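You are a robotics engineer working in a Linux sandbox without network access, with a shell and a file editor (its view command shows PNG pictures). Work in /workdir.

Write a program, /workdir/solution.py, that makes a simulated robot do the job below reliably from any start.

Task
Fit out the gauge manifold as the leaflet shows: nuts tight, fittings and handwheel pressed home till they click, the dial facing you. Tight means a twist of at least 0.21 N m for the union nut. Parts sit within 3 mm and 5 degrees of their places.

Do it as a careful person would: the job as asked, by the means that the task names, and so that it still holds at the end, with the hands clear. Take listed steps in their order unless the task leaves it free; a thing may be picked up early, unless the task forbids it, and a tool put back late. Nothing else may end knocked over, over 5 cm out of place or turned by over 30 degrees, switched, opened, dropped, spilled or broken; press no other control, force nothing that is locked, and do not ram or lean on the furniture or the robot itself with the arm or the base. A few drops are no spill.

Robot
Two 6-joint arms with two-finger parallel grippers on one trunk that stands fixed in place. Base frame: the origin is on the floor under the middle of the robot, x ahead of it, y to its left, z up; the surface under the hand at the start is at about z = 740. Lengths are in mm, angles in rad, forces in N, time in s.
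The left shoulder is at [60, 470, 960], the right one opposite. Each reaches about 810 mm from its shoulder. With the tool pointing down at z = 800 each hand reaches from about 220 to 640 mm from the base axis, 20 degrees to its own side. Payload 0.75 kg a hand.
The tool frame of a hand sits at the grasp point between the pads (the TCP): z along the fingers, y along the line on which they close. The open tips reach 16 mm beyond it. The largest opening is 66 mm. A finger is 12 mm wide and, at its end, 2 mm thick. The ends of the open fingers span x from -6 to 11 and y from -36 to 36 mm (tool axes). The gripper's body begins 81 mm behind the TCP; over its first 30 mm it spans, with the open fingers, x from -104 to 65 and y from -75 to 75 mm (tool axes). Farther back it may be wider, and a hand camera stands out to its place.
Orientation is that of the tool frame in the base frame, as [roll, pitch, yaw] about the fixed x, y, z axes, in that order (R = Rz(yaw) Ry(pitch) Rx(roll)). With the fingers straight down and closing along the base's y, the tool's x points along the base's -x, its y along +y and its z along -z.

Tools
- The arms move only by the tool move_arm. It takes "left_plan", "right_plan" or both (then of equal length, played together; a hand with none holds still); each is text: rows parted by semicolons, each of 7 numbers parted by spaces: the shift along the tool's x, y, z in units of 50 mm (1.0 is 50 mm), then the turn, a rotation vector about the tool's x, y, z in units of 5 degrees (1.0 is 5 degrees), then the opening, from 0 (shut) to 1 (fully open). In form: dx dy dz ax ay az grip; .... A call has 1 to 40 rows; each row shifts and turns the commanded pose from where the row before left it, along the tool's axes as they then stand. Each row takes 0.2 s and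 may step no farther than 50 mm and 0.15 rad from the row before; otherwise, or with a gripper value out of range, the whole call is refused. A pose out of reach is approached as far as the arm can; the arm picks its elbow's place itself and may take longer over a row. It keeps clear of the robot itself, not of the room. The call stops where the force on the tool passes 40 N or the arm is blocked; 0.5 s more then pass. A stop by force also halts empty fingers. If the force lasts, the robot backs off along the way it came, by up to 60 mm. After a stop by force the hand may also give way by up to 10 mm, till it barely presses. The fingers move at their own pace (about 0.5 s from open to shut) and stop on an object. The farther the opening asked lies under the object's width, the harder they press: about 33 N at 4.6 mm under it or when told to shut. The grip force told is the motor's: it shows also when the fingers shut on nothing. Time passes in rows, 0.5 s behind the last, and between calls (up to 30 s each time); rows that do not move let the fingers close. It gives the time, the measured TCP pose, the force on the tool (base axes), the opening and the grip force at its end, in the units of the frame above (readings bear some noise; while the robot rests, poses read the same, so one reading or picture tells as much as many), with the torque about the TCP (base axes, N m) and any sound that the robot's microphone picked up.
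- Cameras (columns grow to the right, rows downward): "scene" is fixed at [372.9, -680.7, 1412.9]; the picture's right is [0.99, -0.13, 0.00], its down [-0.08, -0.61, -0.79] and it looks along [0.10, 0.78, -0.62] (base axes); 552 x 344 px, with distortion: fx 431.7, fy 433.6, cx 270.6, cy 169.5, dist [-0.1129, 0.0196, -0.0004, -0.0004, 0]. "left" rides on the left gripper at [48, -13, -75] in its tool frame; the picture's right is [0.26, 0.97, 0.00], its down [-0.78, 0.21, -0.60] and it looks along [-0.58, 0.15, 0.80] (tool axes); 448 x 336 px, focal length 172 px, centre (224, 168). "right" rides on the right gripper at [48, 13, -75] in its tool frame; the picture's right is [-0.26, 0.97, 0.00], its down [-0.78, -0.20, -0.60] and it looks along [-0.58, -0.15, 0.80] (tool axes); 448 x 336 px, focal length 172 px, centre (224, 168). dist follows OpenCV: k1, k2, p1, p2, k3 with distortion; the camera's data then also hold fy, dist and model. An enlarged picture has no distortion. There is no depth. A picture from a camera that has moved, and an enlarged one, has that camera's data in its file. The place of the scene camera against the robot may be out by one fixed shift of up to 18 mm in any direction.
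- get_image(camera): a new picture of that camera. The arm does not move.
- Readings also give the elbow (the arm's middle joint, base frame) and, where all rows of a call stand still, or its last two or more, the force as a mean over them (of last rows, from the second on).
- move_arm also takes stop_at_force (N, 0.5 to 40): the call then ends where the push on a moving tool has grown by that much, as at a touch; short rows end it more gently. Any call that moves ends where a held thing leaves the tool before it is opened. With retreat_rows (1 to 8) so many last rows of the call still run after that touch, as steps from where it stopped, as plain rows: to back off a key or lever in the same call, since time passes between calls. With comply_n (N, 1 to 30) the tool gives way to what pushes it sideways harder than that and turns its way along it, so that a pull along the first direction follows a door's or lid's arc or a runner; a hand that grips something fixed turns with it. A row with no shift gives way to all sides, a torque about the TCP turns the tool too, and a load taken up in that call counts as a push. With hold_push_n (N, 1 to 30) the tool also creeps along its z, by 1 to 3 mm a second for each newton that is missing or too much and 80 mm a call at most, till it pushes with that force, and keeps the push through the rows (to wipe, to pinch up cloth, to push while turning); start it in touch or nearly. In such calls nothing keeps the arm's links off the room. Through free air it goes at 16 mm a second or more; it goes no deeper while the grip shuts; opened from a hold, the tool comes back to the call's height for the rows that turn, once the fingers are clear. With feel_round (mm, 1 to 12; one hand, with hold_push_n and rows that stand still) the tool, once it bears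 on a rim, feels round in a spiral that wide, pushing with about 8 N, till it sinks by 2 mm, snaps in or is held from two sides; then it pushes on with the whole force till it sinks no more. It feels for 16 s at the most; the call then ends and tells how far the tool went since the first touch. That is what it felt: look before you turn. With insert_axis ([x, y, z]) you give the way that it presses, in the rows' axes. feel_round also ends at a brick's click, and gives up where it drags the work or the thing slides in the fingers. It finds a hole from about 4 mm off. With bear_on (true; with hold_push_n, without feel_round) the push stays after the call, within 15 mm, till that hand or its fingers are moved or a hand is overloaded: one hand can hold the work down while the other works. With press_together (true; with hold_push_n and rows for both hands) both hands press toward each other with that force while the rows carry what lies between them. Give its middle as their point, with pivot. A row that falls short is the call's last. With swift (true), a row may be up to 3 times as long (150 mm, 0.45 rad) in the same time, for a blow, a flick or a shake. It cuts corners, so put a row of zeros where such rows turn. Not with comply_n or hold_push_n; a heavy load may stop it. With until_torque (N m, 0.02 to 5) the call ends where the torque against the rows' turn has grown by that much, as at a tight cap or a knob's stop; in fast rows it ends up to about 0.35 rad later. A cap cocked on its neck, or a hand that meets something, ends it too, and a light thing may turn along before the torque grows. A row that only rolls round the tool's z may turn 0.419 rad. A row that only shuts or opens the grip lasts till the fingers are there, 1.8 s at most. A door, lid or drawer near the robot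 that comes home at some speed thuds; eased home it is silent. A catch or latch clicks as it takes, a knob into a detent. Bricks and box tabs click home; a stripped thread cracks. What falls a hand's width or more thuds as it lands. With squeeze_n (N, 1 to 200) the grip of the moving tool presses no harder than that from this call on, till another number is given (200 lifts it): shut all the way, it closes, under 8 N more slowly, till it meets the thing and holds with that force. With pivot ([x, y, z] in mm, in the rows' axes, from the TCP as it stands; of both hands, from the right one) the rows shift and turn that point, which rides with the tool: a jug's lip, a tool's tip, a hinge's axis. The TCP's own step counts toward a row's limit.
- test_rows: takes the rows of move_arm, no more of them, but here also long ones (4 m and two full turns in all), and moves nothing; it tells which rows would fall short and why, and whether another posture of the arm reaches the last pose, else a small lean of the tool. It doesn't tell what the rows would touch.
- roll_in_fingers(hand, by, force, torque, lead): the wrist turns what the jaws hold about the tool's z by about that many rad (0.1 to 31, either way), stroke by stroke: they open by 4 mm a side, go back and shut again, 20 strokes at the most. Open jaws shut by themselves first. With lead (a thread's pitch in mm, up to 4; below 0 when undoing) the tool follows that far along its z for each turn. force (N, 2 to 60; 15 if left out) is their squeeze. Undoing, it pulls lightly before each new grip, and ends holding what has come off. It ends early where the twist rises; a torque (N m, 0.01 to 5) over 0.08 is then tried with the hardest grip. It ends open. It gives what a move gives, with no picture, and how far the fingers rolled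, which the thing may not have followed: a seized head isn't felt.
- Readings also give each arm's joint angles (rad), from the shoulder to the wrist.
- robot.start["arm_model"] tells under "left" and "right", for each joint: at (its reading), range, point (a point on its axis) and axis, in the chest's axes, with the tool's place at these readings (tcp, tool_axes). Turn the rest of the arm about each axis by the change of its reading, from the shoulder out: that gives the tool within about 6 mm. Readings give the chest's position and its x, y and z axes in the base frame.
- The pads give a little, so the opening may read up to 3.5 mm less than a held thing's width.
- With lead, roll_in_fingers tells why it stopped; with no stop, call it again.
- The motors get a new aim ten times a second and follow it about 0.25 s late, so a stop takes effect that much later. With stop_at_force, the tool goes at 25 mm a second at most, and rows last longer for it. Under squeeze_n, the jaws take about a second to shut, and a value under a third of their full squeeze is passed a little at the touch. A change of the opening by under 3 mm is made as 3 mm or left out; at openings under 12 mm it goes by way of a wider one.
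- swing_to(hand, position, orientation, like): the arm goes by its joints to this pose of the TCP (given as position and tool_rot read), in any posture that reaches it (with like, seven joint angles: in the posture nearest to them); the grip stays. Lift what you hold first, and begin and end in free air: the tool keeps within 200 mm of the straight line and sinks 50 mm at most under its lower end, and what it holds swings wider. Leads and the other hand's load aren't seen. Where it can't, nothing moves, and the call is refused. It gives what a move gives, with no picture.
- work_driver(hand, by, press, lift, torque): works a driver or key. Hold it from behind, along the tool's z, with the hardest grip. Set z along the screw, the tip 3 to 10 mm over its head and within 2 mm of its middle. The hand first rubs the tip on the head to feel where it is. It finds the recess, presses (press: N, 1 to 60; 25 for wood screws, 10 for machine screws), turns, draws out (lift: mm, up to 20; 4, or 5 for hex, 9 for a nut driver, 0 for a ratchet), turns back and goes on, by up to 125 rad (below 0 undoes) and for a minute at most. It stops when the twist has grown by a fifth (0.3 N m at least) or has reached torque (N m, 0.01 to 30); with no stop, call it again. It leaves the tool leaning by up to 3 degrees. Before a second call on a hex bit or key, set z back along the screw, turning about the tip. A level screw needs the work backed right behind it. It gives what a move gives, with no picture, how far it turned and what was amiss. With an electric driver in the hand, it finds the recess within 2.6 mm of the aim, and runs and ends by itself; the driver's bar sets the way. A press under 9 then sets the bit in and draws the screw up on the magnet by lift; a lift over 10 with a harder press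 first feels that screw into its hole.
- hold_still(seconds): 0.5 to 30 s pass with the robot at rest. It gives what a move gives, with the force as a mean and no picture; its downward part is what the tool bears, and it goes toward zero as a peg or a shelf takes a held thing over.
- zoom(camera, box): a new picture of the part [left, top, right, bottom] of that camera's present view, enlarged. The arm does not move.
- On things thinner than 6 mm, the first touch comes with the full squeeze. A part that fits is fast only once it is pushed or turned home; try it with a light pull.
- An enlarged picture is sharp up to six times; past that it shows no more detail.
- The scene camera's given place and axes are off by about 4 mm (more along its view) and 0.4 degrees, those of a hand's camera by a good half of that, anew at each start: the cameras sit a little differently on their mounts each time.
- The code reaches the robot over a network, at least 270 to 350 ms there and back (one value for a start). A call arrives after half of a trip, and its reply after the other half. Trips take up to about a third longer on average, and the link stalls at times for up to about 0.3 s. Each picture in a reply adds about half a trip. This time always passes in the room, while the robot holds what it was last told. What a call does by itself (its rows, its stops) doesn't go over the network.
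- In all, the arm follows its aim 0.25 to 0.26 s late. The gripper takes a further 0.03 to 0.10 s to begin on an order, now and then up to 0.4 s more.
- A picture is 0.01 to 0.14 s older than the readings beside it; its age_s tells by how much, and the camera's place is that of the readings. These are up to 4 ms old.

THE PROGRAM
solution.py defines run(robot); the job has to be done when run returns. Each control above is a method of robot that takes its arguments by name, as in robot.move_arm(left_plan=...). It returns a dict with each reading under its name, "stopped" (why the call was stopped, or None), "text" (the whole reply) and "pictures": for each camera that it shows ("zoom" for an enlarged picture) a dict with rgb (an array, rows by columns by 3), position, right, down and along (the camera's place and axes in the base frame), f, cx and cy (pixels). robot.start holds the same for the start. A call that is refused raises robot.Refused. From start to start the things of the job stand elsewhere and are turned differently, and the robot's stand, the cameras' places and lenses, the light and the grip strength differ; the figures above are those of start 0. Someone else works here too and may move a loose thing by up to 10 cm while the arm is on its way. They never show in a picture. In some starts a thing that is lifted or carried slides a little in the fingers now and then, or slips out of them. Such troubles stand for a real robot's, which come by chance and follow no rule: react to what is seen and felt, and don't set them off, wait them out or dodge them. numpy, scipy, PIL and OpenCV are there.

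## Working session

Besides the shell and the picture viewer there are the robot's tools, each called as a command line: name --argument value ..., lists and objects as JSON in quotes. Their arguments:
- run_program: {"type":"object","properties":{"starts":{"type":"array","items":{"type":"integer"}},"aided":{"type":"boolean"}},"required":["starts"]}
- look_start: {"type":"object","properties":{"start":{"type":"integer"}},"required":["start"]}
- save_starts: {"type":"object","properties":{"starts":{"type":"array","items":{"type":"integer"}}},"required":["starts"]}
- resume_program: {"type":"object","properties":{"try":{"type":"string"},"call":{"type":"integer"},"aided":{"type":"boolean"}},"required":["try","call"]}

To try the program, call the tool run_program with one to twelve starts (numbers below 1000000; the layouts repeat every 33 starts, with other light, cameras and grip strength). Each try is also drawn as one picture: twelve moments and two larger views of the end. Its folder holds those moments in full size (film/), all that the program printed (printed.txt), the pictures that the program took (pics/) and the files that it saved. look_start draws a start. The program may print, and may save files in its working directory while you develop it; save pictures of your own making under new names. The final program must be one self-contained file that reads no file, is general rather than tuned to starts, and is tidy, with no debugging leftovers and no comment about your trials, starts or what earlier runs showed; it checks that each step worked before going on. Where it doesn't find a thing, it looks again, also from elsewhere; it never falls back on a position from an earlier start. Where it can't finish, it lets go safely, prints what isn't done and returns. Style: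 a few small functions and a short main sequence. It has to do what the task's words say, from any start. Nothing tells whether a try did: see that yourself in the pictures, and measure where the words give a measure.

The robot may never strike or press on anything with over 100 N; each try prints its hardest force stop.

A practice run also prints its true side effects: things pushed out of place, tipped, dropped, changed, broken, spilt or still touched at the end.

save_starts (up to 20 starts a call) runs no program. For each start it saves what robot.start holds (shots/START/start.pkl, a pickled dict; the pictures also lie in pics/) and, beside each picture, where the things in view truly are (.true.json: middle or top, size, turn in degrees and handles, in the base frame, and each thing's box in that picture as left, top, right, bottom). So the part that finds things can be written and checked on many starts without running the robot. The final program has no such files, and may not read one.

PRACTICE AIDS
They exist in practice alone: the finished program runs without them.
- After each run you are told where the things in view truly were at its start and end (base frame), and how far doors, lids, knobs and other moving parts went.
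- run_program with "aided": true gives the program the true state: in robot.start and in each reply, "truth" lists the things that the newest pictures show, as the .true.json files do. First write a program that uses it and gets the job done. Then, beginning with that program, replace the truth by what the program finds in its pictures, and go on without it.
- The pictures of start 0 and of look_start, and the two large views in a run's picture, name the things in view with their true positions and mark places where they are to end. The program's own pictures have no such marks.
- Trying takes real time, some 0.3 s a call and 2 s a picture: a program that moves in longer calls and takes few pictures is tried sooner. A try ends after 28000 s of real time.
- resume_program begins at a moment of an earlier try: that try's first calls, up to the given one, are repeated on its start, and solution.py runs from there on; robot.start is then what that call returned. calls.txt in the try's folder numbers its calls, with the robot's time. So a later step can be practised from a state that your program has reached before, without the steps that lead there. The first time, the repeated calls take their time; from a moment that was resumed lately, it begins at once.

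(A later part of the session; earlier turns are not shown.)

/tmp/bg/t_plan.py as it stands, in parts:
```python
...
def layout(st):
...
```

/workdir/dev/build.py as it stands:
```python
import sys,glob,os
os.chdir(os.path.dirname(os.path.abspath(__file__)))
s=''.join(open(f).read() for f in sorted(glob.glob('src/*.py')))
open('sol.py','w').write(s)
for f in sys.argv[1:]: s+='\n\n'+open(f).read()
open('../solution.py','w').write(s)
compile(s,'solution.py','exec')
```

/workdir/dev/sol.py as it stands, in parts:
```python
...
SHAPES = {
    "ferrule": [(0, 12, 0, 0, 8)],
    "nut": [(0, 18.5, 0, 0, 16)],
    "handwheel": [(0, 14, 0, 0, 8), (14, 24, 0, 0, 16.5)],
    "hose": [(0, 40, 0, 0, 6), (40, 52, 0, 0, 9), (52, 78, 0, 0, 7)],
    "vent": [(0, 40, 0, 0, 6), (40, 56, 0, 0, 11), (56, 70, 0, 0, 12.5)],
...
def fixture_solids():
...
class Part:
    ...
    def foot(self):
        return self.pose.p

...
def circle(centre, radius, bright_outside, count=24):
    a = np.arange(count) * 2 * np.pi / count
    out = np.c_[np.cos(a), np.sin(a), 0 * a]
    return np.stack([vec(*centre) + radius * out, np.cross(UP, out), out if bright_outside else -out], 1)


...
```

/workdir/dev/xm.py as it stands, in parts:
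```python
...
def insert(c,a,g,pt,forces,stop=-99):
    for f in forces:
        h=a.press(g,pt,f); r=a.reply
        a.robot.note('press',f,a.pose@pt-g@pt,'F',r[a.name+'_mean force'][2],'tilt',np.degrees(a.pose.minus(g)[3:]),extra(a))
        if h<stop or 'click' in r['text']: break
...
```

```bash
cd /workdir/dev; cat t_sim.py; cat par.sh; cat t_plan.py | head -60; cat ed.py; cat xh.py | head -150; cat xt.py
```

```text
"""Kinematic dry run of the whole program (no physics, no vision): t_sim.py layout... ; layout>=100 = random mix; >=10000 also drops."""
from t_plan import *
import sol,collections
POOL=None
def pool():
    global POOL
    if POOL is None:
        POOL=[layout(i) for i in range(20)]; POOL=[(M,[(p.kind,p.foot) for p in c.parts[4:]]) for c,M in POOL]
    return POOL
def make(st):
    rng=np.random.default_rng(st)
    if st<100:
        c,M=layout(st)
    else:
        c,_=layout(0); M=pool()[rng.integers(20)][0]; c.parts=c.parts[:4]
        for a in c.arms: a.place_in(upright(M))
    while c.missing():
        kind=c.missing()[0]; M0,ps=pool()[rng.integers(20)]; f=ps[rng.integers(len(ps))][1]+np.r_[rng.normal(size=2)*12,0]
        r=SHAPES[kind][-1][-1]
        if distances(f+8*UP,c.solids()).min()>r+3 and distances(f+8*UP,c.solids()[len(fixture_solids()):]).min()>r+14 and 225<f[0]+M[0]<690 and f[0]<226 and -400<f[1]<226 and np.hypot(*(f+M)[:2])<720: c.parts.append(Part(kind,upright(f)))
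    for a in c.arms:
        a.calibration[3:9]=np.radians(rng.normal(size=6)*[1,.6,.6,2,1.2,2]); a.q=a.joints_for(c.parked(a))
    c.active=c.arms[1]; return c,M,rng
OUT=[]; G={}
def drive(a,path,push=None,**k):
    Q=np.array(path); G['calls']+=1
    if len(Q):
        if Q[:,1].max()>1.2: OUT.append('LEAN%.2f'%Q[:,1].max())
        f,b=hand_points(round(a.width),a.side); d=clearance(forward(Q).shifted(SHOULDERS[a.name])@np.vstack([f,b]),[solid(-325,0,0,835,500,1000)]).min()
        if d<3: OUT.append('STAND%.0f'%d)
        if Q[:,4].min()<0.12: OUT.append('PITCH%.2f'%Q[:,4].min())
        if np.abs(Q[:,[3,5]]).max()>3.0: OUT.append('ROLL')
        if np.abs(np.diff(np.vstack([a.q,Q]),axis=0)).max()>0.6: OUT.append('JUMP%.1f'%np.abs(np.diff(np.vstack([a.q,Q]),axis=0)).max())
        a.q=Q[-1]
    if a.held and G['drop'] and len(Q)>8 and G['rng'].random()<G['drop']:
        a.width=0; raise Upset('slip')
Arm.drive=drive
def grip(a,o):
    a.opening=a.width=o
    if o==0:
        p=min(G['c'].parts,key=lambda p:np.linalg.norm(p.pose@(UP*GRIPS[p.kind][1])-a.pose@PAD)+99*(p.fitted and p.kind!='nut')); a.width=GRIPS[p.kind][0]-1.5
Arm.grip=grip; Arm.look_in_hand=lambda a:None; Arm.sight=lambda *a:None
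def picture(a,*r):
    p=Picture(a.robot.start['pictures'][a.name],a.pose@a.eye) if not hasattr(a,'_p') else a._p; a._p=p; p.pose=a.pose@a.eye; return p
Arm.picture=picture
def look_at(c,a,p):
    return (~hidden((a.pose@a.eye).p,p.pose@hull_points(p.kind),c.solids(p,*[x for x in c.parts if np.linalg.norm(x.foot-p.foot)<12]))).mean()>0.3 or a.opening==66
Cell.look_at=look_at
def search(c):
    rng=G['rng']
    for p in c.lost:
        for k in range(999):
            n=Part(p.kind,resting(p.kind,rng.choice(RESTS[p.kind]),rng.uniform(0,360),p.middle+np.r_[rng.normal(size=2)*(15+k/5),0]))
            if distances(n.pose@hull_points(p.kind),c.solids()).min()>1 and n.middle[0]<200: break
        c.parts.append(n); OUT.append('drop %s%s t%.0f'%(p.kind,n.middle[:2].round(),np.degrees(np.arccos(n.pose.R[2,2]))))
    c.lost=[]
Cell.search=search
def push_home(a,goal,point,seat,limit):
    a.go(goal); return not seat.clicks or limit>=32 or G['rng'].random()<.3
sol.push_home=push_home
def turn_stroke(a,nut,span,tw):
    start=a.pose; a.drive([a.joints_for(start.swung(nut.foot,-np.radians(d))) for d in np.linspace(0,span,20)]); tw+=[.5]; nut.foot[2]=TIGHT_NUT_Z; return span
sol.turn_stroke=turn_stroke
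_i=Failed.__init__
def fi(s,*a): _i(s,*a); a[0]=='slip' or OUT.append('!'+a[0])
Failed.__init__=fi
_co=sol.carry_out
def co(c,k):
    G['n']+=1; S=c.obstacles(k.part); r=room_for(k.arm,row_of([k.pick,k.place]),opening_for(k.part.kind),S)
    if G['loud'] or r[0]<1.5 or r[1]<1 or k.arm.stretch(k.pick)>588 or k.arm.stretch(k.place)>580 or -k.pick.R[2,2]<.55 or k.part.kind in SLOTS and not k.seat.clicks:
        OUT.append('%s%s %s t%.0f/%.0f r%.1f/%.1f s%.0f/%.0f%s'%(k.part.kind[:3],k.part.middle[:2].round().astype(int).tolist(),k.arm.name[0],*np.degrees(np.arccos([-k.pick.R[2,2],-k.place.R[2,2]])),*r,k.arm.stretch(k.pick),k.arm.stretch(k.place),'' if k.seat.entry else '>st'))
    return _co(c,k)
sol.carry_out=co
def sim(st,loud=False):
    c,M,rng=make(st); OUT.clear(); G.update(c=c,rng=rng,n=0,calls=0,drop=.15*(st>=10000),loud=loud); t0=time.time(); res='ok'
    try:
        for step in STEPS: do_step(c,*step)
    except Failed as e: res='FAIL'; OUT.append(str([(p.kind[:3],*p.middle[:2].round().astype(int).tolist()) for p in c.parts if not p.fitted]))
    withdraw(c); o=[k+('x%d'%n if n>1 else '') for k,n in collections.Counter(OUT).items()]
    print(st,res,M[:2].astype(int),G['n'],'%.0fs'%(time.time()-t0),' | '.join(o),flush=True); return c
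if __name__=='__main__':
    for a in sys.argv[1:]:
        lo,hi=(list(map(int,a.split('-')))*2)[:2]
        for st in range(lo,hi+1): sim(st)
#!/bin/bash
export OMP_NUM_THREADS=1 OPENBLAS_NUM_THREADS=1
timeout 570 python3 t_sim.py $1 > /tmp/s1.txt 2>&1 &
timeout 570 python3 t_sim.py $2 > /tmp/s2.txt 2>&1; wait; cat /tmp/s1.txt /tmp/s2.txt | cut -c1-${3:-420}
import sys,json,time; sys.path.insert(0,'/workdir/dev')
from sol import *
import pickle
np.set_printoptions(precision=1,suppress=True,linewidth=170)
class Fake:
    def __init__(s,start): s.start=start
def layout(st):
    S=pickle.load(open(f'/workdir/shots/{st}/start.pkl','rb')); T={}
    for cam in('scene','left','right'):
        t=json.load(open(f'/workdir/shots/{st}/pics/000_{cam}.true.json'))
        for x in (t if isinstance(t,list) else t['things']): T[(x['name'],tuple(x['centre']))]=x
    T=list(T.values())
    for name,y in(('dial gauge',-40),('vent fitting',-110),('vacuum sensor',100)):
        d=[t for t in T if t['name']==name]
        if d: M=vec(d[0]['centre'][0]-110,d[0]['centre'][1]-y,740); break
    c=Cell(Fake(S))
    for a in c.arms: a.place_in(upright(M))
    for t in T:
        k=t['name'].split()[-1]
        if k in('ferrule','nut','handwheel'): c.parts.append(Part(k,upright([*(vec(*t['centre'])-M)[:2],0])))
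    return c,M
def desc(c,p,k):
    if not k.arm: return 'NONE'
    S=c.obstacles(p); w=opening_for(p.kind)
    return '%s c%.0f t%.0f r%.1f/%.1f'%(k.arm.name[0],k.cost,np.degrees(np.arccos(-k.pick.R[2,2])),room_for(k.arm,k.pick,w,S),room_for(k.arm,k.place,w,S))
if __name__=='__main__':
  for st in map(int,sys.argv[1:]):
    c,M=layout(st); out=[]; t0=time.time()
    for p in c.parts[4:]:
        k=plan_carry(c,p,upright([330-M[0],-M[1],60]))
        if k.cost>35: out.append(f'{p.kind}{p.foot[:2]} '+desc(c,p,k))
    print(st,M[:2],len(c.parts)-4,' | '.join(out),'%.0fs'%(time.time()-t0))
def sub(f,*pairs):
    s=open('/workdir/dev/src/'+f).read()
    for a,b in pairs:
        assert s.count(a)==1,(f,a,s.count(a))
        s=s.replace(a,b)
    open('/workdir/dev/src/'+f,'w').write(s)
def between(f,a,b,new):
    s=open('/workdir/dev/src/'+f).read(); i=s.index(a); j=s.index(b,i+1) if b else len(s)
    open('/workdir/dev/src/'+f,'w').write(s[:i]+new+s[j:])
import pickle
np.set_printoptions(precision=2,suppress=True,linewidth=170)
LOG=[]
def keep(tag,**k): LOG.append(dict(tag=tag,**k))
def dump(): pickle.dump(LOG,open('log.pkl','wb'))
def plain(pic): return dict(rgb=pic.rgb.astype(np.uint8),f=pic.f,centre=pic.centre,p=pic.pose.p,R=pic.pose.R,covered=pic.covered)
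def true_parts(truth,M=None):
    if M is None:
        d=[t for t in truth if t['name']=='dial gauge'][0]; M=vec(*d['centre'][:2],740)+[-110,40,0]
    return M,[(t['name'],vec(*t['centre'])-M,t['yaw'],t['tilt']) for t in truth]
class Spy:
    """logs every call"""
    def __init__(s,robot):
        s._r=robot; s.start=robot.start; s.Refused=robot.Refused; s.n=0; s.f=open('spy.txt','w'); s.calls=[]; s.truth=None
    def __getattr__(s,name):
        fn=getattr(s._r,name)
        def call(**k):
            r=fn(**k); s.n+=1
            if r.get('truth'): s.truth=r['truth']
            s.calls.append((name,k,{a:b for a,b in r.items() if a not in('pictures','truth','arm_model')}))
            short={a:(b if not a.endswith('_plan') else '%d rows'%(b.count(';')+1)) for a,b in k.items()}
            s.f.write(f'#{s.n} {name} {short}\n'+(r['text']+'\n' if name not in('zoom','get_image') else '')); s.f.flush()
            return r
        return call
    def note(s,*a): s.f.write('>> '+' '.join(str(x) for x in a)+'\n'); s.f.flush()
    def save(s): pickle.dump(s.calls,open('calls.pkl','wb'))
_drive=Arm.drive
def drive(s,path,*a,**k):
    r=_drive(s,path,*a,**k)
    s.robot.note('goal',np.degrees(path[-1]),'miss',np.degrees(s.q-path[-1]),'read-aim',np.degrees(s.q-s.aim),'sense',s.sense.astype(int),'reach %.0f'%np.linalg.norm(links(s.aim)[0][3]))
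    return r
Arm.drive=drive
# dev harness for full runs
import os,functools,time,traceback
os.makedirs('looks',exist_ok=True); LOGF=open('log.txt','w'); T0=time.time()
def say(*a):
    s=' '.join(str(x) for x in a); LOGF.write(f'#{SPY.n} {s}\n'); LOGF.flush(); SPY.note(s)
def r1(v): return str(np.round(v,1).tolist()).replace(' ','')
def tilt_of(R): return np.degrees(np.arccos(np.clip(R[2,2],-1,1)))
def extra(a): return ' '.join(l for l in a.reply['text'].split('\n') if not l.startswith(('left','right','chest','t:','stops so')))
def wrap(owner,name,after=None,before=None):
    f=getattr(owner,name) if owner else globals()[name]
    @functools.wraps(f)
    def g(*a,**k):
        if before: before(*a,**k)
        r=f(*a,**k)
        if after: after(r,*a,**k)
        return r
    setattr(owner,name,g) if owner else globals().__setitem__(name,g)
_init=Failed.__init__
def finit(s,*a): _init(s,*a); say('!!',type(s).__name__,*a)
Failed.__init__=finit
LAST={}
def packed(pic): return dict(plain(pic),rgb=cv2.imencode('.jpg',pic.rgb.astype(np.uint8),[cv2.IMWRITE_JPEG_QUALITY,97])[1],covered=cv2.imencode('.png',pic.covered)[1])
def after_locate(f,pic,kind,guesses,solids=None):
    LAST.update(f=f,pic=pic,kind=kind,prior=guesses[0][0],guesses=guesses,solids=solids)
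    if 'all' in LAST: LAST['all'].append((f,kind))
wrap(None,'locate_part',after_locate)
def shot(tag):
    f,pic,kind=LAST['f'],LAST['pic'],LAST['kind']; im=(255*(pic.rgb[...,::-1]/255.)**0.8).astype(np.uint8).copy()
    e=part_edges(kind,f.pose.inv()@pic.pose.p); uv=pic.project(f.pose@e[:,0])
    for u,v in uv[pic.shows(uv)]: cv2.circle(im,(int(u*16),int(v*16)),16,(0,255,0),-1,cv2.LINE_AA,4)
    im=cv2.rotate(im,cv2.ROTATE_180); cv2.putText(im,f'{SPY.n} {tag} {kind} {f.found} {f.share:.2f}',(3,20),0,0.7,(0,255,255),2); cv2.imwrite(f'looks/{SPY.n:04d}_{tag}_{kind}.jpg',im)
    pickle.dump(dict(pic=packed(pic),kind=kind,guesses=[(g.p,g.R,s) for g,s in LAST['guesses']],solids=LAST['solids'],fit=(f.pose.p,f.pose.R)),open(f'looks/{SPY.n:04d}_{tag}_{kind}.pkl','wb'))
    return f'{kind} n{f.found} s{f.share:.2f}'
wrap(Cell,'look_at',lambda r,c,a,p:say('look',shot('look'),r,'at',r1(LAST['f'].pose.p),'moved',r1(LAST['f'].pose.p-LAST['prior'].p),'tilt %.1f'%tilt_of(LAST['f'].pose.R),'yaw %.1f'%np.degrees(np.arctan2(*LAST['f'].pose.R[1::-1,0])) if p.kind=='dial' else ''))
wrap(Arm,'look_in_hand',lambda r,a:say('hand',shot('hand'),'moved(tool)',r1(a.pose.R.T@(LAST['f'].pose.p-LAST['prior'].p)),r1(np.degrees(a.pose.R.T@LAST['f'].pose.minus(LAST['prior'])[3:])),'w',a.width))
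def after_identify(r,c,a,spot):
    LAST['f'],LAST['kind']=max(LAST.pop('all'),key=lambda x:x[0].merit); say('spot',r1(spot[:2]),shot('spot'),r1(LAST['f'].pose.p),'tilt %.0f'%tilt_of(LAST['f'].pose.R),'missing',c.missing())
wrap(Cell,'identify',after_identify,lambda *a:LAST.update(all=[]))
wrap(Cell,'search',lambda r,c:say('searched',' '.join(p.kind[0]+'%.0f,%.0f'%tuple(p.foot[:2]) for p in c.parts if not p.fitted),'missing',c.missing()))
wrap(Cell,'calibrate',lambda r,c,a:say('calibrated',a.name,r1(np.degrees(a.calibration[3:9]))))
wrap(Arm,'measure_mount',lambda r,a:r or say('!! mount not measured',a.name))
def after_sight(f,a,pic,solids):
    SPY.note('sight',f and (f.found,round(f.share,2),r1(f.pose.minus(LAST['cam'])[:3]),r1(np.degrees(f.pose.minus(LAST['cam'])[3:]))))
    pickle.dump(dict(pic=packed(pic),solids=solids,ok=bool(f)),open(f'looks/{SPY.n:04d}_wide.pkl','wb'))
wrap(Arm,'sight',after_sight,lambda a,pic,s:LAST.update(cam=pic.pose))
wrap(None,'carry_out',lambda r,c,k:say('carried',r),lambda c,k:say('CARRY',k.part.kind,r1(k.part.foot),'tilt %.0f'%tilt_of(k.part.pose.R),k.arm.name,'cost %.0f tool %.0f/%.0f reach %.0f/%.0f'%(k.cost,180-tilt_of(k.pick.R),180-tilt_of(k.place.R),k.arm.stretch(k.pick),k.arm.stretch(k.place)),'to',r1(k.seat.pose.p)))
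PRESS=[]
wrap(Arm,'press',lambda h,a,g,pt,f,sink=1.0:PRESS.append('%.1f@%.0f/%.1f%s'%(h,f,np.hypot(*(a.pose@pt-g@pt)[:2]),'!'+extra(a) if extra(a) else '')))
def flush(tag):
    say(tag,' '.join(PRESS)); PRESS.clear()
wrap(None,'push_home',lambda r,a,g,p,s,l:flush(f'push {r}')); wrap(None,'draw_out',lambda r,*a:flush('draw'))
wrap(None,'recover',None,lambda c:flush('recover'))
N0=[0]
wrap(Arm,'settle',lambda m,a,g,p,t:(say if np.hypot(*m[:2])>t else SPY.note)('settle',SPY.n-N0[0],r1(m)),lambda *a:N0.__setitem__(0,SPY.n))
TW=[]; _tw=Arm.twist.fget
def tw(a): v=_tw(a); TW.append('%.0f'%(100*v)); return v
Arm.twist=property(tw)
def after_stroke(r,a,nut,span,tw): (say if TW or r<span-5 else SPY.note)('stroke',a.name,'%.0f/%.0f'%(r,span),is_tight(tw),'w',a.width,' '.join(TW),extra(a)[:60]); TW.clear()
wrap(None,'turn_stroke',after_stroke)
def flat(x):
    if isinstance(x,Pose): return ('Pose',x.p,x.R)
    if isinstance(x,Part): return ('Part',x.kind,flat(x.pose),x.fitted)
    if isinstance(x,list): return [flat(y) for y in x]
    if isinstance(x,tuple): return ('T',[flat(y) for y in x])
    if isinstance(x,dict): return {k:v for k,v in x.items() if k not in('pictures','truth')}
    return x
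def un(x):
    if isinstance(x,list): return [un(y) for y in x]
    if isinstance(x,tuple): return Pose(*x[1:]) if x[0]=='Pose' else Part(x[1],un(x[2]),x[3]) if x[0]=='Part' else tuple(un(x[1]))
    return x
def checkpoint(c,kind,port):
    k=STEPS.index((kind,port)); say('STEP',k,kind,port,'real %.0fs'%(time.time()-T0))
    pickle.dump(dict(n=SPY.n,k=k,parts=flat(c.parts),lost=flat(c.lost),active=c.active.name,arms=[{k:flat(v) for k,v in vars(a).items() if k!='robot'} for a in c.arms],views={k:dict(v,rgb=np.zeros_like(v['rgb'][...,:1])) for k,v in SPY.start['pictures'].items()}),open(f'ck_{k}.pkl','wb'))
wrap(None,'do_step',None,checkpoint)
def restore(path):
    d=pickle.load(open(path,'rb')); SPY.start=dict(SPY.start,pictures=d['views']); SPY.n=d['n']
    c=Cell.__new__(Cell); c.robot=SPY; c.parts=un(d['parts']); c.lost=un(d['lost']); c.arms=[]
    for v in d['arms']:
        a=Arm.__new__(Arm); vars(a).update({k:un(x) for k,x in v.items()}); a.robot=SPY; c.arms.append(a)
    c.active=next(a for a in c.arms if a.name==d['active']); return c,d['k']
_run=run
def run(robot):
    global SPY
    SPY=Spy(robot)
    try:
        if 'RESUME' in globals():
            c,k=restore(RESUME[0])
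            for step in STEPS[k:RESUME[1]]: do_step(c,*step)
            withdraw(c)
        else: _run(SPY)
    except Exception: say(traceback.format_exc()); print(traceback.format_exc()[-300:])
    say('END real %.0fs'%(time.time()-T0))

wrap(None,'plan_press',lambda r,c,p,s:say('PRESS',r[0].name,'tool %.0f reach %.0f'%(180-tilt_of(r[1].R),r[0].stretch(r[1]))))
wrap(None,'plan_strokes',lambda r,c,n:say('SCREW',r[0].name,'tool %.0f span %.0f'%(180-tilt_of(r[1].R),np.degrees(r[2]-r[3]))))
```

```bash
cd /workdir/dev; cat src/20_vision.py; ls /workdir/runs | tail -30
```

```text
# ---------------------------------------------------------------- pictures

class Picture:
    """A pinhole picture, the pose of its camera and the pixels that the hand covers."""

    def __init__(self, data, pose=None):
        self.rgb = data["rgb"].astype(np.float32)
        self.f, self.centre = data["f"], vec(data["cx"], data["cy"]) - 0.5
        self.size = vec(*self.rgb.shape[1::-1])
        axes = turn(rotvec(np.column_stack([data["right"], data["down"], data["along"]])))
        self.pose = pose or Pose(np.array(data["position"], float), axes)
        self.covered = np.zeros(self.rgb.shape[:2], np.uint8)
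        grey = self.rgb.mean(2)
        self.grey = grey / np.clip(np.percentile(grey, 75), 60, None)
        red, green, blue = cv2.split(np.log(cv2.GaussianBlur(self.rgb, (0, 0), 0.7) + 15))
        self.colour = cv2.merge([0.3 * (red + green + blue), red - green, green - blue])

    def pixels(self, local):
        return self.centre + self.f * local[..., :2] / np.maximum(local[..., 2:], 1.0)

    def project(self, points):
        return self.pixels(self.pose.inv() @ points)

    def on_level(self, uv, z):
        """Where the ray through a pixel meets the height z."""
        ray = self.pose.R @ np.r_[(uv - self.centre) / self.f, 1.0]
        return self.pose.p + ray * (z - self.pose.p[2]) / min(ray[2], -1e-6)

    def paint(self, mask, points, border):
        """Mark in a mask the convex body that the points span."""
        hull = cv2.convexHull(self.project(points).clip(-1e4, 1e4).astype(np.int32))
        cv2.fillConvexPoly(mask, hull, 1)
        cv2.polylines(mask, [hull], True, 1, border)

    def shows(self, uv):
        inside = ((uv > 3) & (uv < self.size - 4)).all(-1)
        u, v = np.moveaxis(np.round(uv).clip(0, self.size - 1).astype(int), -1, 0)
        return inside & (self.covered[v, u] == 0)


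# An edge model is an array (sample, 3, xyz) of point, tangent and way to the brighter side.

def line(a, b, bright, count):
    a, b = vec(*a), vec(*b)
    points = a + (np.arange(count)[:, None] + 0.5) / count * (b - a)
    return np.stack(np.broadcast_arrays(points, unit(b - a), vec(*bright)), 1)


def circle(centre, radius, bright_outside, count=24):
    a = np.arange(count) * 2 * np.pi / count
    out = np.c_[np.cos(a), np.sin(a), 0 * a]
    return np.stack([vec(*centre) + radius * out, np.cross(UP, out), out if bright_outside else -out], 1)


def hexagon(centre, radius):
    corners = [centre + radius * vec(np.sin(a), np.cos(a), 0) for a in np.arange(7) * np.pi / 3]
    return np.concatenate([line(a, b, unit(centre - (a + b) / 2), 2) for a, b in zip(corners, corners[1:])])


def outline(a, b, out, z0, z1, eye, bright_outside, count):
    """The outline of an upright face from a to b: its foot if it faces the eye, else its top."""
    out = vec(*out, 0)
    z = z0 if (eye[:2] - a) @ out[:2] > 0 else z1
    return line((*a, z), (*b, z), out if bright_outside else -out, count)


def fixture_edges(eye):
    edges = [hexagon(vec(x, y, 13.7), 5.8) for x in (-31, 31) for y in FEET_Y]
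    edges += [hexagon(vec(RACK_X + 0.7, y, 6.7), 5.9) for y in (-144.8, 135.2)]
    for y in PORTS.values():
        edges += [circle((0, y, PORT_TOP), 8.77, True), circle((0, y, PORT_TOP), 11.73, False)]
    edges.append(outline((-15, -168.5), (15, -168.5), (0, -1), 9.6, 38.1, eye, False, 5))
    for s in (-1, 1):
        edges.append(outline((18.5 * s, -165), (18.5 * s, 155), (s, 0), 9.6, 38.1, eye, False, 30))
        x = RACK_X + 0.7 + 14.9 * s
        edges.append(outline((x, -130), (x, 120), (s, 0), 0, 25, eye, True, 24))
        for y in FEET_Y:
            edges.append(outline((39.2 * s, y - 8), (39.2 * s, y + 8), (s, 0), 0, 10.6, eye, True, 5))
            edges += [outline((22 * s, y + 10.5 * t), (38 * s, y + 10.5 * t), (0, t), 0, 10.6, eye, True, 5)
                      for t in (-1, 1)]
    return np.concatenate(edges)


def finger_edges(width):
    edges = []
    for s in (-1, 1):
        y = s * width / 2
        outer, back = vec(8.0, y + 2.4 * s, TIP_Z), vec(0.206, 0.425 * s, -1)
        inner, flank = vec(-1.7, y, TIP_Z), vec(-0.35, 0.096 * s, -1)
        edges += [line(outer + back, outer + 25 * back, (0, s, 1), 14),
                  line((7.0, y, TIP_Z), (-0.7, y, TIP_Z), (0, -s, 0), 10),
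                  line(inner + flank, inner + 40 * flank, (0, -s, 0), 14)]
    return np.concatenate(edges)


def project_edges(pic, edges, in_camera):
    """Pixels of the samples and their normals toward the brighter side."""
    points = edges[:, 0]
    uv = pic.pixels(in_camera @ points)
    along = pic.pixels(in_camera @ (points + 0.1 * edges[:, 1])) - uv
    bright = pic.pixels(in_camera @ (points + 0.1 * edges[:, 2])) - uv
    normal = unit(np.c_[-along[:, 1], along[:, 0]] + 1e-12)
    return uv, normal * np.sign((normal * bright).sum(1))[:, None]


def find_steps(image, uv, normal, reach):
    """Offset along each normal of the best step (dark to bright, or any change of colour), and its strength."""
    t = np.arange(-reach - 2, reach + 2.01, 0.5)
    at = (uv[:, None] + t[:, None] * normal[:, None]).astype(np.float32)
    profile = cv2.remap(image, at, None, cv2.INTER_LINEAR, borderMode=cv2.BORDER_REPLICATE)
    slope = 2 * gaussian_filter1d(profile, 1.6, axis=1, order=1, mode="nearest")
    if image.ndim == 3:
        slope = np.linalg.norm(slope, axis=2)
    peak = (slope >= np.roll(slope, 1, 1)) & (slope >= np.roll(slope, -1, 1)) & (np.abs(t) <= reach)
    merit = np.where(peak, slope * np.exp(-0.5 * (t / reach) ** 2), 0)
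    i, k = np.arange(len(uv)), merit.argmax(1).clip(1, len(t) - 2)
    before, top, after = slope[i, k - 1], slope[i, k], slope[i, k + 1]
    offset = t[k] + 0.25 * (before - after) / np.minimum(before - 2 * top + after, -1e-6)
    return offset, np.where(merit[i, k] > 0, top, 0)


PROBES = np.diag([1e-2] * 3 + [1e-4] * 3)


@dataclass
class Fit:
    pose: Pose
    information: np.ndarray
    found: int
    share: float

    @property
    def merit(self):
        return self.found * self.share ** 2


def align(pic, model, prior, spread, reach, start=None, thing=None):
    """Refine a pose until the model's edges lie on the picture's.

    model(pose) gives pairs of image and edges.  The pose is that of the edges'
    frame, or, where `thing` gives that frame, the pose of the camera.
    `spread` is the covariance of `prior`, `reach` the first search range in pixels.
    """
    pose, stiffness = start or prior, np.linalg.inv(spread)
    finest = 1.5 * np.sqrt(pic.f / 172)
    in_camera = (lambda x: x.inv() @ thing) if thing else (lambda x: pic.pose.inv() @ x)
    for reach in np.geomspace(max(reach, 1.5 * finest), finest, 5):
        points, normals, targets, weights = [], [], [], []
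        for image, edges in model(pose):
            uv, normal = project_edges(pic, edges, in_camera(pose))
            seen = pic.shows(uv)
            if not seen.any():
                return Fit(pose, np.zeros((6, 6)), 0, 0.0)
            offset, strength = find_steps(image, uv[seen], normal[seen], reach)
            points.append(edges[seen, 0])
            normals.append(normal[seen])
            targets.append(uv[seen] + offset[:, None] * normal[seen])
            weights.append(np.clip(strength / 0.05, 0, 1) * (strength > 0.012))
        points, normals, targets, weights = map(np.concatenate, (points, normals, targets, weights))

        def misfit(x):
            return ((pic.pixels(in_camera(x) @ points) - targets) * normals).sum(1)

        for _ in range(3):
            r = misfit(pose)
            J = np.array([(misfit(pose.nudged(d)) - r) / d.sum() for d in PROBES]).T
            w = weights ** 2 / (1 + (4 * r / reach) ** 2) / (0.4 * reach) ** 2
            information = J.T @ (w[:, None] * J)
            pose = pose.nudged(-np.linalg.solve(information + stiffness,
                                                J.T @ (w * r) + stiffness @ pose.minus(prior)))
    good = (weights > 0.25) & (np.abs(misfit(pose)) < 0.5 * finest)
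    return Fit(pose, information, int(good.sum()), good.sum() / max(len(good), 1))


def spread_of(shift, degrees):
    return np.diag(np.r_[np.broadcast_to(shift, 3), np.radians(np.broadcast_to(degrees, 3))] ** 2.0)


def edge_field(image, blur, floor):
    """Gradient directions of the image, fading out where it is flat."""
    smooth = cv2.GaussianBlur(image, (0, 0), blur)
    gradient = np.dstack([cv2.Sobel(smooth, cv2.CV_32F, 1, 0), cv2.Sobel(smooth, cv2.CV_32F, 0, 1)]) / 8
    return gradient / (np.linalg.norm(gradient, axis=2, keepdims=True) + floor)


def coarse_turns(pic, edges, degrees):
    """The few turns of the camera, within so many degrees, that best lay the edges on the picture."""
    field = edge_field(pic.grey, 1.6 * pic.f / 172, 0.012) * (pic.covered == 0)[..., None]
    _, normal = project_edges(pic, edges, pic.pose.inv())
    across, about = np.arange(-degrees, degrees + 0.1, 0.8), np.arange(-degrees, degrees + 0.1, 2.0) * 0.7
    turns = np.radians(np.stack(np.meshgrid(across, across, about), -1).reshape(-1, 3))
    local = pic.pose.inv() @ edges[:, 0]
    score = []
    for chunk in np.array_split(turns, len(turns) // 500 + 1):
        uv = pic.pixels(local @ turn(chunk))
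        u, v = np.moveaxis(np.round(uv).clip(0, pic.size - 1).astype(int), -1, 0)
        score.append((field[v, u] * normal).sum((1, 2)))
    score, best = np.concatenate(score), []
    for _ in range(4):
        best.append(turns[score.argmax()])
        score[np.linalg.norm((turns - best[-1]) * [1, 1, 0.5], axis=1) < np.radians(2)] = -np.inf
    return [Pose(pic.pose.p, pic.pose.R @ turn(t)) for t in best]


def locate_camera(pic, solids, spread):
    """Fit the camera's pose to the manifold in its picture; None if the manifold is not made out."""
    def model(pose):
        edges = fixture_edges(pose.p)
        return [(pic.grey, edges[~hidden(pose.p, edges[:, 0], solids)])]

    distance = np.linalg.norm(pic.pose.p - vec(0, np.clip(pic.pose.p[1], -150, 150), 40))
    doubt = np.sqrt(np.diag(spread)[3:].max()) + np.sqrt(np.diag(spread)[:3].max()) / distance
    if doubt > np.radians(1.2):
        starts, reach = coarse_turns(pic, model(pic.pose)[0][1], min(13, 3 * np.degrees(doubt))), 0.035
    else:
        starts, reach = [pic.pose], 2.5 * doubt
    fit = max((align(pic, model, pic.pose, spread, reach * pic.f, start, upright([0, 0, 0])) for start in starts),
              key=lambda fit: fit.merit)
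    return fit if fit.found >= (100 if len(starts) > 1 else 30) and fit.share > 0.55 else None


def colour_blobs(pic, channel):
    """Middles of the largest patches in which one colour channel clearly leads."""
    rgb = cv2.GaussianBlur(pic.rgb, (0, 0), 1)
    lead = (rgb[..., channel] + 10) / (np.delete(rgb, channel, 2).max(2) + 10)
    mask = (lead > (1.7, 1.25, 1.45)[channel]) & (pic.covered == 0)
    _, _, stats, middles = cv2.connectedComponentsWithStats(mask.astype(np.uint8))
    order = 1 + np.argsort(-stats[1:, cv2.CC_STAT_AREA])[:12]
    return [(middles[i], stats[i, cv2.CC_STAT_AREA]) for i in order]


def guess_manifold(pic, bench=BENCH_Z):
    """Rough pose of the manifold in the picture's frame, from the red vent and the blue sensor in the rack."""
    def candidates(channel, height, face):
        for uv, area in colour_blobs(pic, channel):
            place = pic.on_level(uv, bench + height)
            size = area * ((pic.pose.inv() @ place)[2] / pic.f) ** 2 / face
            if 0.25 < size < 2.5:
                yield place, abs(np.log(size))

    span, guesses = SLOTS["sensor"] - SLOTS["vent"], []
    for vent, vent_doubt in candidates(0, 68, 600):
        for sensor, sensor_doubt in candidates(2, 70, 1400):
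            way = sensor - vent
            stretch, heading = np.hypot(*way[:2]) / span, np.arctan2(-way[0], way[1])
            if 0.8 < stretch < 1.25 and abs(heading) < 0.8:
                middle = vec(*(vent + sensor)[:2] / 2, bench)
                origin = middle - rot_z(heading) @ vec(RACK_X, SLOTS["vent"] + span / 2, 0)
                guesses.append((vent_doubt + sensor_doubt + 8 * abs(stretch - 1), Pose(origin, rot_z(heading))))
    return min(guesses, key=lambda guess: guess[0])[1] if guesses else None
028_start9
029_start0
029_start14
029_start15
029_start7
030_start0
030_start14
030_start15
030_start7
031_start0
031_start1
031_start12
031_start14
031_start2
031_start3
031_start4
031_start9
032_start0
033_start1
033_start10
033_start11
033_start12
033_start13
033_start16
033_start19
033_start2
033_start3
033_start5
033_start6
033_start8
```

```bash
cd /workdir/dev; cat lg.sh lk.py | head -50; ./lg.sh 033_start5 960 | cut -c1-220 | head -60; cat ../runs/033_start5/printed.txt; ls ../runs/033_start5 | head -30
```

```text
#!/bin/bash
# lg.sh run from-call to-call : compact log
awk -v a=$2 -v b=${3:-99999} '{n=substr($1,2)+0} n>=a&&n<=b' /workdir/runs/$1/log.txt | sed -E 's/stopped in row [0-9]+ \((left|right) hand\): //; s/the force on the tool passed its limit at/FORCE/; s/ \(the readings are from after the stop\)//; s/; the commanded pose is now the measured one//' | awk '{ if (length($0)>230) print substr($0,1,120) " ... " substr($0,length($0)-104); else print }'
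import sys,glob,cv2
sys.path.insert(0,'/workdir/dev'); from plot import grid
# lk.py cols scale run:n,n,n-m ...
ims=[]; s=float(sys.argv[2])
for a in sys.argv[3:]:
    run,ns=a.split(':'); F=sorted(glob.glob(f'/workdir/runs/{run}/looks/*.jpg'))
    for n in ns.split(','):
        if n[0].isdigit(): lo,hi=(list(map(int,n.split('-')))*2)[:2]; sel=[f for f in F if lo<=int(f.split('/')[-1][:4])<=hi]
        else: sel=[f for f in F if n in f.split('/')[-1]]
        ims+=[cv2.resize(cv2.imread(f),(int(448*s),int(336*s)),interpolation=cv2.INTER_AREA) for f in sel]
grid(ims,int(sys.argv[1]),'/tmp/a.png')
#969 draw 2.8@-0/0.3 3.0@-0/0.5 3.2@-2/0.8 3.9@-3/0.7 5.3@-4/0.1 7.2@-6/0.1 8.4@-3/0.5 9.8@-4/0.3 11.0@-6/0.5 11.9@-8/0.5 16.6@-9/1.3 18.8@-4/1.2 19.7@-2/0.6 20.8@-4/0.5 23.9@-5/0.8 24.7@-3/2.4
#971 hand sensor n146 s0.90 moved(tool) [0.6,0.5,-0.0] [-0.4,0.3,0.2] w 28.6
#974 hand sensor n153 s0.94 moved(tool) [-0.1,-0.1,-0.1] [0.1,-0.2,-0.0] w 28.6
#1001 push True 29.8@0/1.4 29.5@0/1.1 28.0@1/0.7 26.5@1/0.3 25.6@1/0.1 23.8@1/0.3 21.5@1/0.4 19.5@1/1.0 15.8@1/0.2 10.5@ ...  0.7@2/0.5 0.7@3/0.9 0.7@4/0.7 0.5@5/0.7 0.4@6/0.7 0.3@7/0.7 0.5@9/0.9 0.4@10/0.6 -0.5@12/1.3!h
#1005 look sensor n158 s0.91 True at [-0.0,53.7,37.4] moved [-0.0,-0.3,-0.6] tilt 0.4 
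#1005 carried True
#1005 STEP 12 handwheel None real 1327s
#1005 CARRY handwheel [-36.7,210.9,1.3] tilt 1 left cost 2 tool 1/0 reach 449/542 to [-150.0,-10.0,0.0]
#1010 look handwheel n135 s0.81 True at [-36.4,211.6,-0.8] moved [0.3,0.7,-2.1] tilt 0.5 
#1018 hand handwheel n97 s0.85 moved(tool) [-0.3,-0.2,0.0] [0.2,-0.9,0.2] w 30.4
#1021 hand handwheel n96 s0.83 moved(tool) [-0.1,-0.0,0.1] [0.1,-0.1,0.1] w 30.4
#1031 push True 1.1@0/0.5 0.6@0/0.5 0.6@0/0.5 0.4@1/0.8 0.6@2/0.5
#1035 look handwheel n137 s0.82 True at [-148.8,-11.4,0.0] moved [1.2,-1.4,0.0] tilt 0.3 
#1035 carried True
#1035 CARRY handwheel [-148.8,-11.4,0.0] tilt 0 right cost 0 tool 0/0 reach 525/521 to [0.0,-140.0,49.5]
#1041 look handwheel n0 s0.00 False at [-148.8,-11.4,0.0] moved [0.0,0.0,0.0] tilt 0.3 
#1046 look handwheel n0 s0.00 False at [-148.8,-11.4,0.0] moved [0.0,0.0,0.0] tilt 0.3 
#1046 !! Upset the handwheel is not where it was
#1046 recover 
#1050 look handwheel n0 s0.00 False at [-148.8,-11.4,0.0] moved [0.0,0.0,0.0] tilt 0.3 
#1051 spot [-183.5,-70.7] handwheel n163 s0.92 [-183.0,-68.4,24.8] tilt 180 missing []
#1051 searched h-183,-68 missing []
#1051 !! Failed no arm can get at the handwheel
#1052 END real 1389s
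Stopped: no arm can get at the handwheel. Not done: handwheel
calls.txt
ck_0.pkl
ck_1.pkl
ck_10.pkl
ck_11.pkl
ck_12.pkl
ck_2.pkl
ck_3.pkl
ck_4.pkl
ck_5.pkl
ck_6.pkl
ck_7.pkl
ck_8.pkl
ck_9.pkl
film
film.png
log.txt
looks
pics
printed.txt
solution.py
spy.txt
```

```bash
cd /workdir/runs; grep -h -H "not where\|has shifted\|slipped\|did not close" 03[0-3]*/log.txt | cut -c1-150; cat /tmp/bg/a.txt | grep FAIL | head -12 | cut -c1-500
```

```text
030_start0/log.txt:#513 !! Upset the nut is not where it was
030_start0/log.txt:#521 !! Upset the nut is not where it was
030_start0/log.txt:#529 !! Upset the nut is not where it was
030_start0/log.txt:#537 !! Upset the nut is not where it was
030_start0/log.txt:#545 !! Upset the nut is not where it was
030_start0/log.txt:#553 !! Upset the nut is not where it was
030_start0/log.txt:#561 !! Upset the nut is not where it was
030_start0/log.txt:#569 !! Upset the nut is not where it was
030_start0/log.txt:#577 !! Upset the nut is not where it was
030_start0/log.txt:#585 !! Upset the nut is not where it was
030_start0/log.txt:#593 !! Upset the nut is not where it was
030_start0/log.txt:#601 !! Upset the nut is not where it was
030_start0/log.txt:#609 !! Upset the nut is not where it was
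030_start0/log.txt:#617 !! Upset the nut is not where it was
031_start2/log.txt:#448 !! Upset the fingers did not close on the nut
031_start4/log.txt:#520 !! Upset the nut has shifted
033_start1/log.txt:#134 !! Upset the ferrule is not where it was
033_start10/log.txt:#113 !! Upset the fingers did not close on the ferrule
033_start16/log.txt:#608 !! Upset the nut has shifted
033_start2/log.txt:#229 !! Upset the nut has shifted
033_start5/log.txt:#1046 !! Upset the handwheel is not where it was
106 FAIL [460   0] 8 18s fer[176, -82] r t52/52 r1.1/1.3 s572/526 | !no arm can get at the nut | [('ven', 110, -110), ('dia', 110, -40), ('hos', 110, 30), ('sen', 110, 100), ('nut', 222, -49), ('han', -55, 23)]
107 FAIL [460 -50] 3 44s !no arm can get at the ferrule | [('ven', 110, -110), ('dia', 110, -40), ('hos', 110, 30), ('sen', 110, 100), ('fer', 155, 70), ('nut', -86, 15), ('nut', -51, -20), ('nut', -164, -203), ('nut', 61, -262), ('han', -183, -145)]
114 FAIL [460 100] 3 5s !no arm can get at the ferrule | [('ven', 110, -110), ('dia', 110, -40), ('hos', 110, 30), ('sen', 110, 100), ('fer', 210, -55), ('nut', -166, 57), ('nut', -168, -227), ('nut', 66, 138), ('nut', -92, 1), ('han', -109, -257)]
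128 FAIL [460   0] 3 5s !no arm can get at the ferrule | [('ven', 110, -110), ('dia', 110, -40), ('hos', 110, 30), ('sen', 110, 100), ('fer', 223, -28), ('nut', 61, -262), ('nut', -101, -252), ('nut', 170, 151), ('nut', -141, -105), ('han', 67, 153)]
132 FAIL [460 -50] 8 10s !no arm can get at the nut | [('ven', 110, -110), ('dia', 110, -40), ('hos', 110, 30), ('sen', 110, 100), ('nut', 185, 54), ('han', -108, 158)]
139 FAIL [510  50] 5 22s !no arm can get at the ferrule | [('ven', 110, -110), ('dia', 110, -40), ('hos', 110, 30), ('sen', 110, 100), ('fer', 54, -59), ('nut', -48, -5), ('nut', 40, -145), ('nut', 75, 199), ('nut', 171, 46), ('han', -11, -261)]
155 FAIL [460 -50] 7 67s !no arm can get at the nut | [('ven', 110, -110), ('dia', 110, -40), ('hos', 110, 30), ('sen', 110, 100), ('nut', 37, 35), ('han', -107, 136)]
158 FAIL [510  50] 3 6s !no arm can get at the ferrule | [('ven', 110, -110), ('dia', 110, -40), ('hos', 110, 30), ('sen', 110, 100), ('fer', 146, -78), ('nut', -129, -113), ('nut', -83, 143), ('nut', -52, -75), ('nut', -37, 171), ('han', 50, 194)]
164 FAIL [460  50] 4 7s !no arm can get at the ferrule | [('ven', 110, -110), ('dia', 110, -40), ('hos', 110, 30), ('sen', 110, 100), ('fer', 203, -26), ('nut', -195, 219), ('nut', -66, 16), ('nut', -76, 89), ('nut', -94, -170), ('han', -65, -64)]
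10001 FAIL [510  50] 3 6s !no arm can get at the ferrule | [('ven', 110, -110), ('dia', 110, -40), ('hos', 110, 30), ('sen', 110, 100), ('fer', 148, -87), ('nut', -94, -3), ('nut', 175, 124), ('nut', 49, 212), ('nut', -102, 165), ('han', -64, 218)]
10003 FAIL [ 460 -100] 12 7s nut[191, -78] r t24/24 r0.3/10.6 s574/539 | drop dial[-61.  82.] t90 | !no arm can get at the dial | [('sen', 110, 100), ('han', -156, -21), ('dia', -61, 82)]
10004 FAIL [510  50] 14 8s drop ferrule[-37.   2.] t0 | drop dial[ 88. 182.] t90 | dia[88, 182] l t29/68 r0.8/16.5 s503/458 | drop sensor[56. 91.] t90 | !no arm can get at the sensor | [('han', -101, -186), ('sen', 56, 91)]
```

```bash
cd /workdir/dev; cat sp.py | head -30; python3 sp.py 033_start5 1031 1041 v | cut -c1-260; sed -n 1,400p ../runs/033_start5/calls.txt | head -3;  awk 'NR>=1030 && NR<=1043' ../runs/033_start5/calls.txt | cut -c1-200
```

```text
import sys,re
# sp.py run from to : compact spy lines
t=open(f'/workdir/runs/{sys.argv[1]}/spy.txt').read(); a,b=int(sys.argv[2]),int(sys.argv[3])
for blk in re.split(r'\n(?=#\d+ )','\n'+t)[1:]:
    n=int(blk.split()[0][1:])
    if not a<=n<=b: continue
    L=blk.split('\n'); side='left' if 'left' in L[0] else 'right'
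    g=lambda k:next((l.split(': ',1)[1].replace(' ','') for l in L if l.startswith(f'{side}_{k}')),'')
    if 'move_arm' not in L[0] and 'swing' not in L[0]: print(L[0][:24]); continue
    goal=next((l for l in L if l.startswith('>> goal')),''); goal=re.sub(r'\s+',' ',goal[goal.find('miss'):]).replace('[ ','[')
    ex=' '.join(l for l in L[1:] if not l.startswith(('left','right','chest','t:','stops so','>>')))[:150]
    print(f'#{n}',side[0],re.search(r'(\d+) rows',L[0]).group(1) if 'rows' in L[0] else '',g('position'),'F',g('wrist_force'),'w',g('grip_width'),goal if len(sys.argv)>4 else goal[goal.find('reach'):],ex)
#1031 l 2 [310.2,-17.7,767.9] F [0.4,1.0,1.2] w 30.4 miss [0.02 0. -0.25 0.02 0.08 0. ] read-aim [0.13 0.57 0.4 -0.12 0.28 0.38] sense [0 0 0 0 0 0] reach 546 
#1032 l 2 [310.1,-17.6,767.9] F [-5.8,10.1,0.1] w 41.4  
#1033 l 4 [309.6,-17.1,786.3] F [-0.3,1.5,-7.1] w 41.4 miss [0.02 0.43 -0.07 -0. -0.11 -0.11] read-aim [0.12 2.61 0.89 -0.13 0.01 0.27] sense [0 -1 -1 0 1 0] reach 548 
#1034 get_image {'camera
#1035 zoom {'camera': 'l
#1036 l 32 [264.2,393.6,987.0] F [0.6,0.4,6.6] w 41.4 miss [0.79 -0.5 -0.65 0.09 0.02 1.06] read-aim [0.92 -0.4 -0.22 -0.19 0.28 1.46] sense [0 1 1 0 -1 0] reach 308 
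#1037 r 27 [309.4,-5.0,792.2] F [-7.6,-15.0,2.2] w 57.5 miss [-0.07 0.3 -0.03 -0.06 0.19 0.01] read-aim [-0.33 0.92 -0.02 0.03 0.82 -0.08] sense [1 1 -1 0 -1 -1] reach 528 
#1038 r 2 [309.9,-2.5,792.4] F [-3.6,-8.6,0.8] w 40.6  
#1039 r 3 [310.6,-2.4,786.4] F [3.3,4.7,4.3] w 40.6 miss [0.04 -0.02 -0.3 -0.37 0.15 -0.09] read-aim [-0.19 0.75 -0.81 0.07 0.88 -0.39] sense [0 1 1 0 -1 0] reach 526 
#1040 get_image {'camera
#1041 zoom {'camera': 'r
1 0.2 s zoom
2 4.3 s move_arm
3 5.4 s swing_to
1030 1652.1 s move_arm
1031 1653.3 s move_arm
1032 1654.7 s move_arm
1033 1656.3 s move_arm
1034 1656.7 s get_image
1035 1657.2 s zoom
1036 1665.2 s move_arm
1037 1671.5 s move_arm
1038 1673.0 s move_arm
1039 1674.4 s move_arm
1040 1674.8 s get_image
1041 1675.3 s zoom
1042 1678.7 s move_arm
1043 1680.1 s move_arm
```

```bash
cd /workdir/dev; python3 build.py; cat > /tmp/q1.py <<'E'
import sys; sys.path.insert(0,'/workdir/dev')
from t_plan import *
im=np.full((900,1300,3),255,np.uint8)
def px(p): return (int(650-(p[1]+70)*1.7),int(450-p[0]*1.7))
for s in fixture_solids():
    x,y,z0,z1,hx,hy,r=s; cv2.rectangle(im,px((x-hx-r,y-hy-r)),px((x+hx+r,y+hy+r)),(150,150,150),1)
rows=[]
for st in range(20):
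    c,M=layout(st)
    for p in c.parts[4:]:
        col={'ferrule':(255,0,0),'nut':(0,140,200),'handwheel':(0,160,0)}[p.kind]
        cv2.circle(im,px(p.foot),int(SHAPES[p.kind][-1][-1]*1.7),col,1); cv2.putText(im,str(st),(px(p.foot)[0]-8,px(p.foot)[1]+4),0,.4,col,1)
        if p.foot[0]>20 and -170<p.foot[1]<160: rows.append((st,M[:2].astype(int).tolist(),p.kind,p.foot[:2].round().tolist(),(p.foot+M)[:2].round().tolist(),round(np.hypot(*(p.foot+M)[:2]))))
    print(st,M[:2].astype(int),len(c.parts)-4,end='; ')
print()
for r in rows: print(r)
cv2.imwrite('/tmp/a.png',im)
E
python3 /tmp/q1.py
```

```text
0 [460   0] 9; 1 [410 150] 8; 2 [460 -50] 9; 3 [460 100] 9; 4 [460  50] 8; 5 [460   0] 9; 6 [ 460 -100] 9; 7 [460 100] 9; 8 [510  50] 9; 9 [460   0] 9; 10 [460   0] 8; 11 [460  50] 9; 12 [510   0] 9; 13 [460   0] 9; 14 [460   0] 9; 15 [460 -50] 9; 16 [460 100] 9; 17 [460 -50] 9; 18 [ 460 -100] 9; 19 [410 100] 8; 
(0, [460, 0], 'ferrule', [162.0, 145.0], [622.0, 145.0], 639)
(0, [460, 0], 'nut', [37.0, -20.0], [497.0, -20.0], 497)
(1, [410, 150], 'ferrule', [224.0, -36.0], [634.0, 114.0], 644)
(1, [410, 150], 'ferrule', [33.0, -66.0], [443.0, 84.0], 451)
(2, [460, -50], 'ferrule', [62.0, 43.0], [522.0, -7.0], 522)
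(2, [460, -50], 'nut', [38.0, -49.0], [498.0, -99.0], 508)
(2, [460, -50], 'nut', [208.0, -50.0], [668.0, -100.0], 675)
(3, [460, 100], 'ferrule', [224.0, 76.0], [684.0, 176.0], 706)
(3, [460, 100], 'ferrule', [47.0, 51.0], [507.0, 151.0], 529)
(4, [460, 50], 'nut', [175.0, 64.0], [635.0, 114.0], 645)
(5, [460, 0], 'ferrule', [66.0, 28.0], [526.0, 28.0], 527)
(5, [460, 0], 'ferrule', [29.0, 127.0], [489.0, 127.0], 505)
(6, [460, -100], 'ferrule', [45.0, 142.0], [505.0, 42.0], 507)
(6, [460, -100], 'nut', [189.0, -86.0], [649.0, -186.0], 675)
(7, [460, 100], 'ferrule', [65.0, 154.0], [525.0, 254.0], 583)
(8, [510, 50], 'nut', [37.0, -162.0], [547.0, -112.0], 558)
(9, [460, 0], 'nut', [178.0, -156.0], [638.0, -156.0], 657)
(9, [460, 0], 'nut', [182.0, 44.0], [642.0, 44.0], 644)
(10, [460, 0], 'nut', [42.0, -14.0], [502.0, -14.0], 502)
(11, [460, 50], 'nut', [169.0, 136.0], [629.0, 186.0], 656)
(11, [460, 50], 'nut', [42.0, -57.0], [502.0, -7.0], 502)
(12, [510, 0], 'ferrule', [42.0, 156.0], [552.0, 156.0], 574)
(13, [460, 0], 'nut', [44.0, 29.0], [504.0, 29.0], 505)
(14, [460, 0], 'nut', [172.0, 127.0], [632.0, 127.0], 645)
(15, [460, -50], 'ferrule', [50.0, -56.0], [510.0, -106.0], 521)
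(15, [460, -50], 'ferrule', [55.0, 2.0], [515.0, -48.0], 517)
(16, [460, 100], 'ferrule', [45.0, -74.0], [505.0, 26.0], 506)
(16, [460, 100], 'nut', [179.0, 42.0], [639.0, 142.0], 655)
(17, [460, -50], 'nut', [41.0, -4.0], [501.0, -54.0], 504)
(18, [460, -100], 'ferrule', [51.0, -69.0], [511.0, -169.0], 538)
(19, [410, 100], 'ferrule', [29.0, -161.0], [439.0, -61.0], 443)
(19, [410, 100], 'nut', [170.0, -80.0], [580.0, 20.0], 580)
(19, [410, 100], 'handwheel', [49.0, 117.0], [459.0, 217.0], 508)
```

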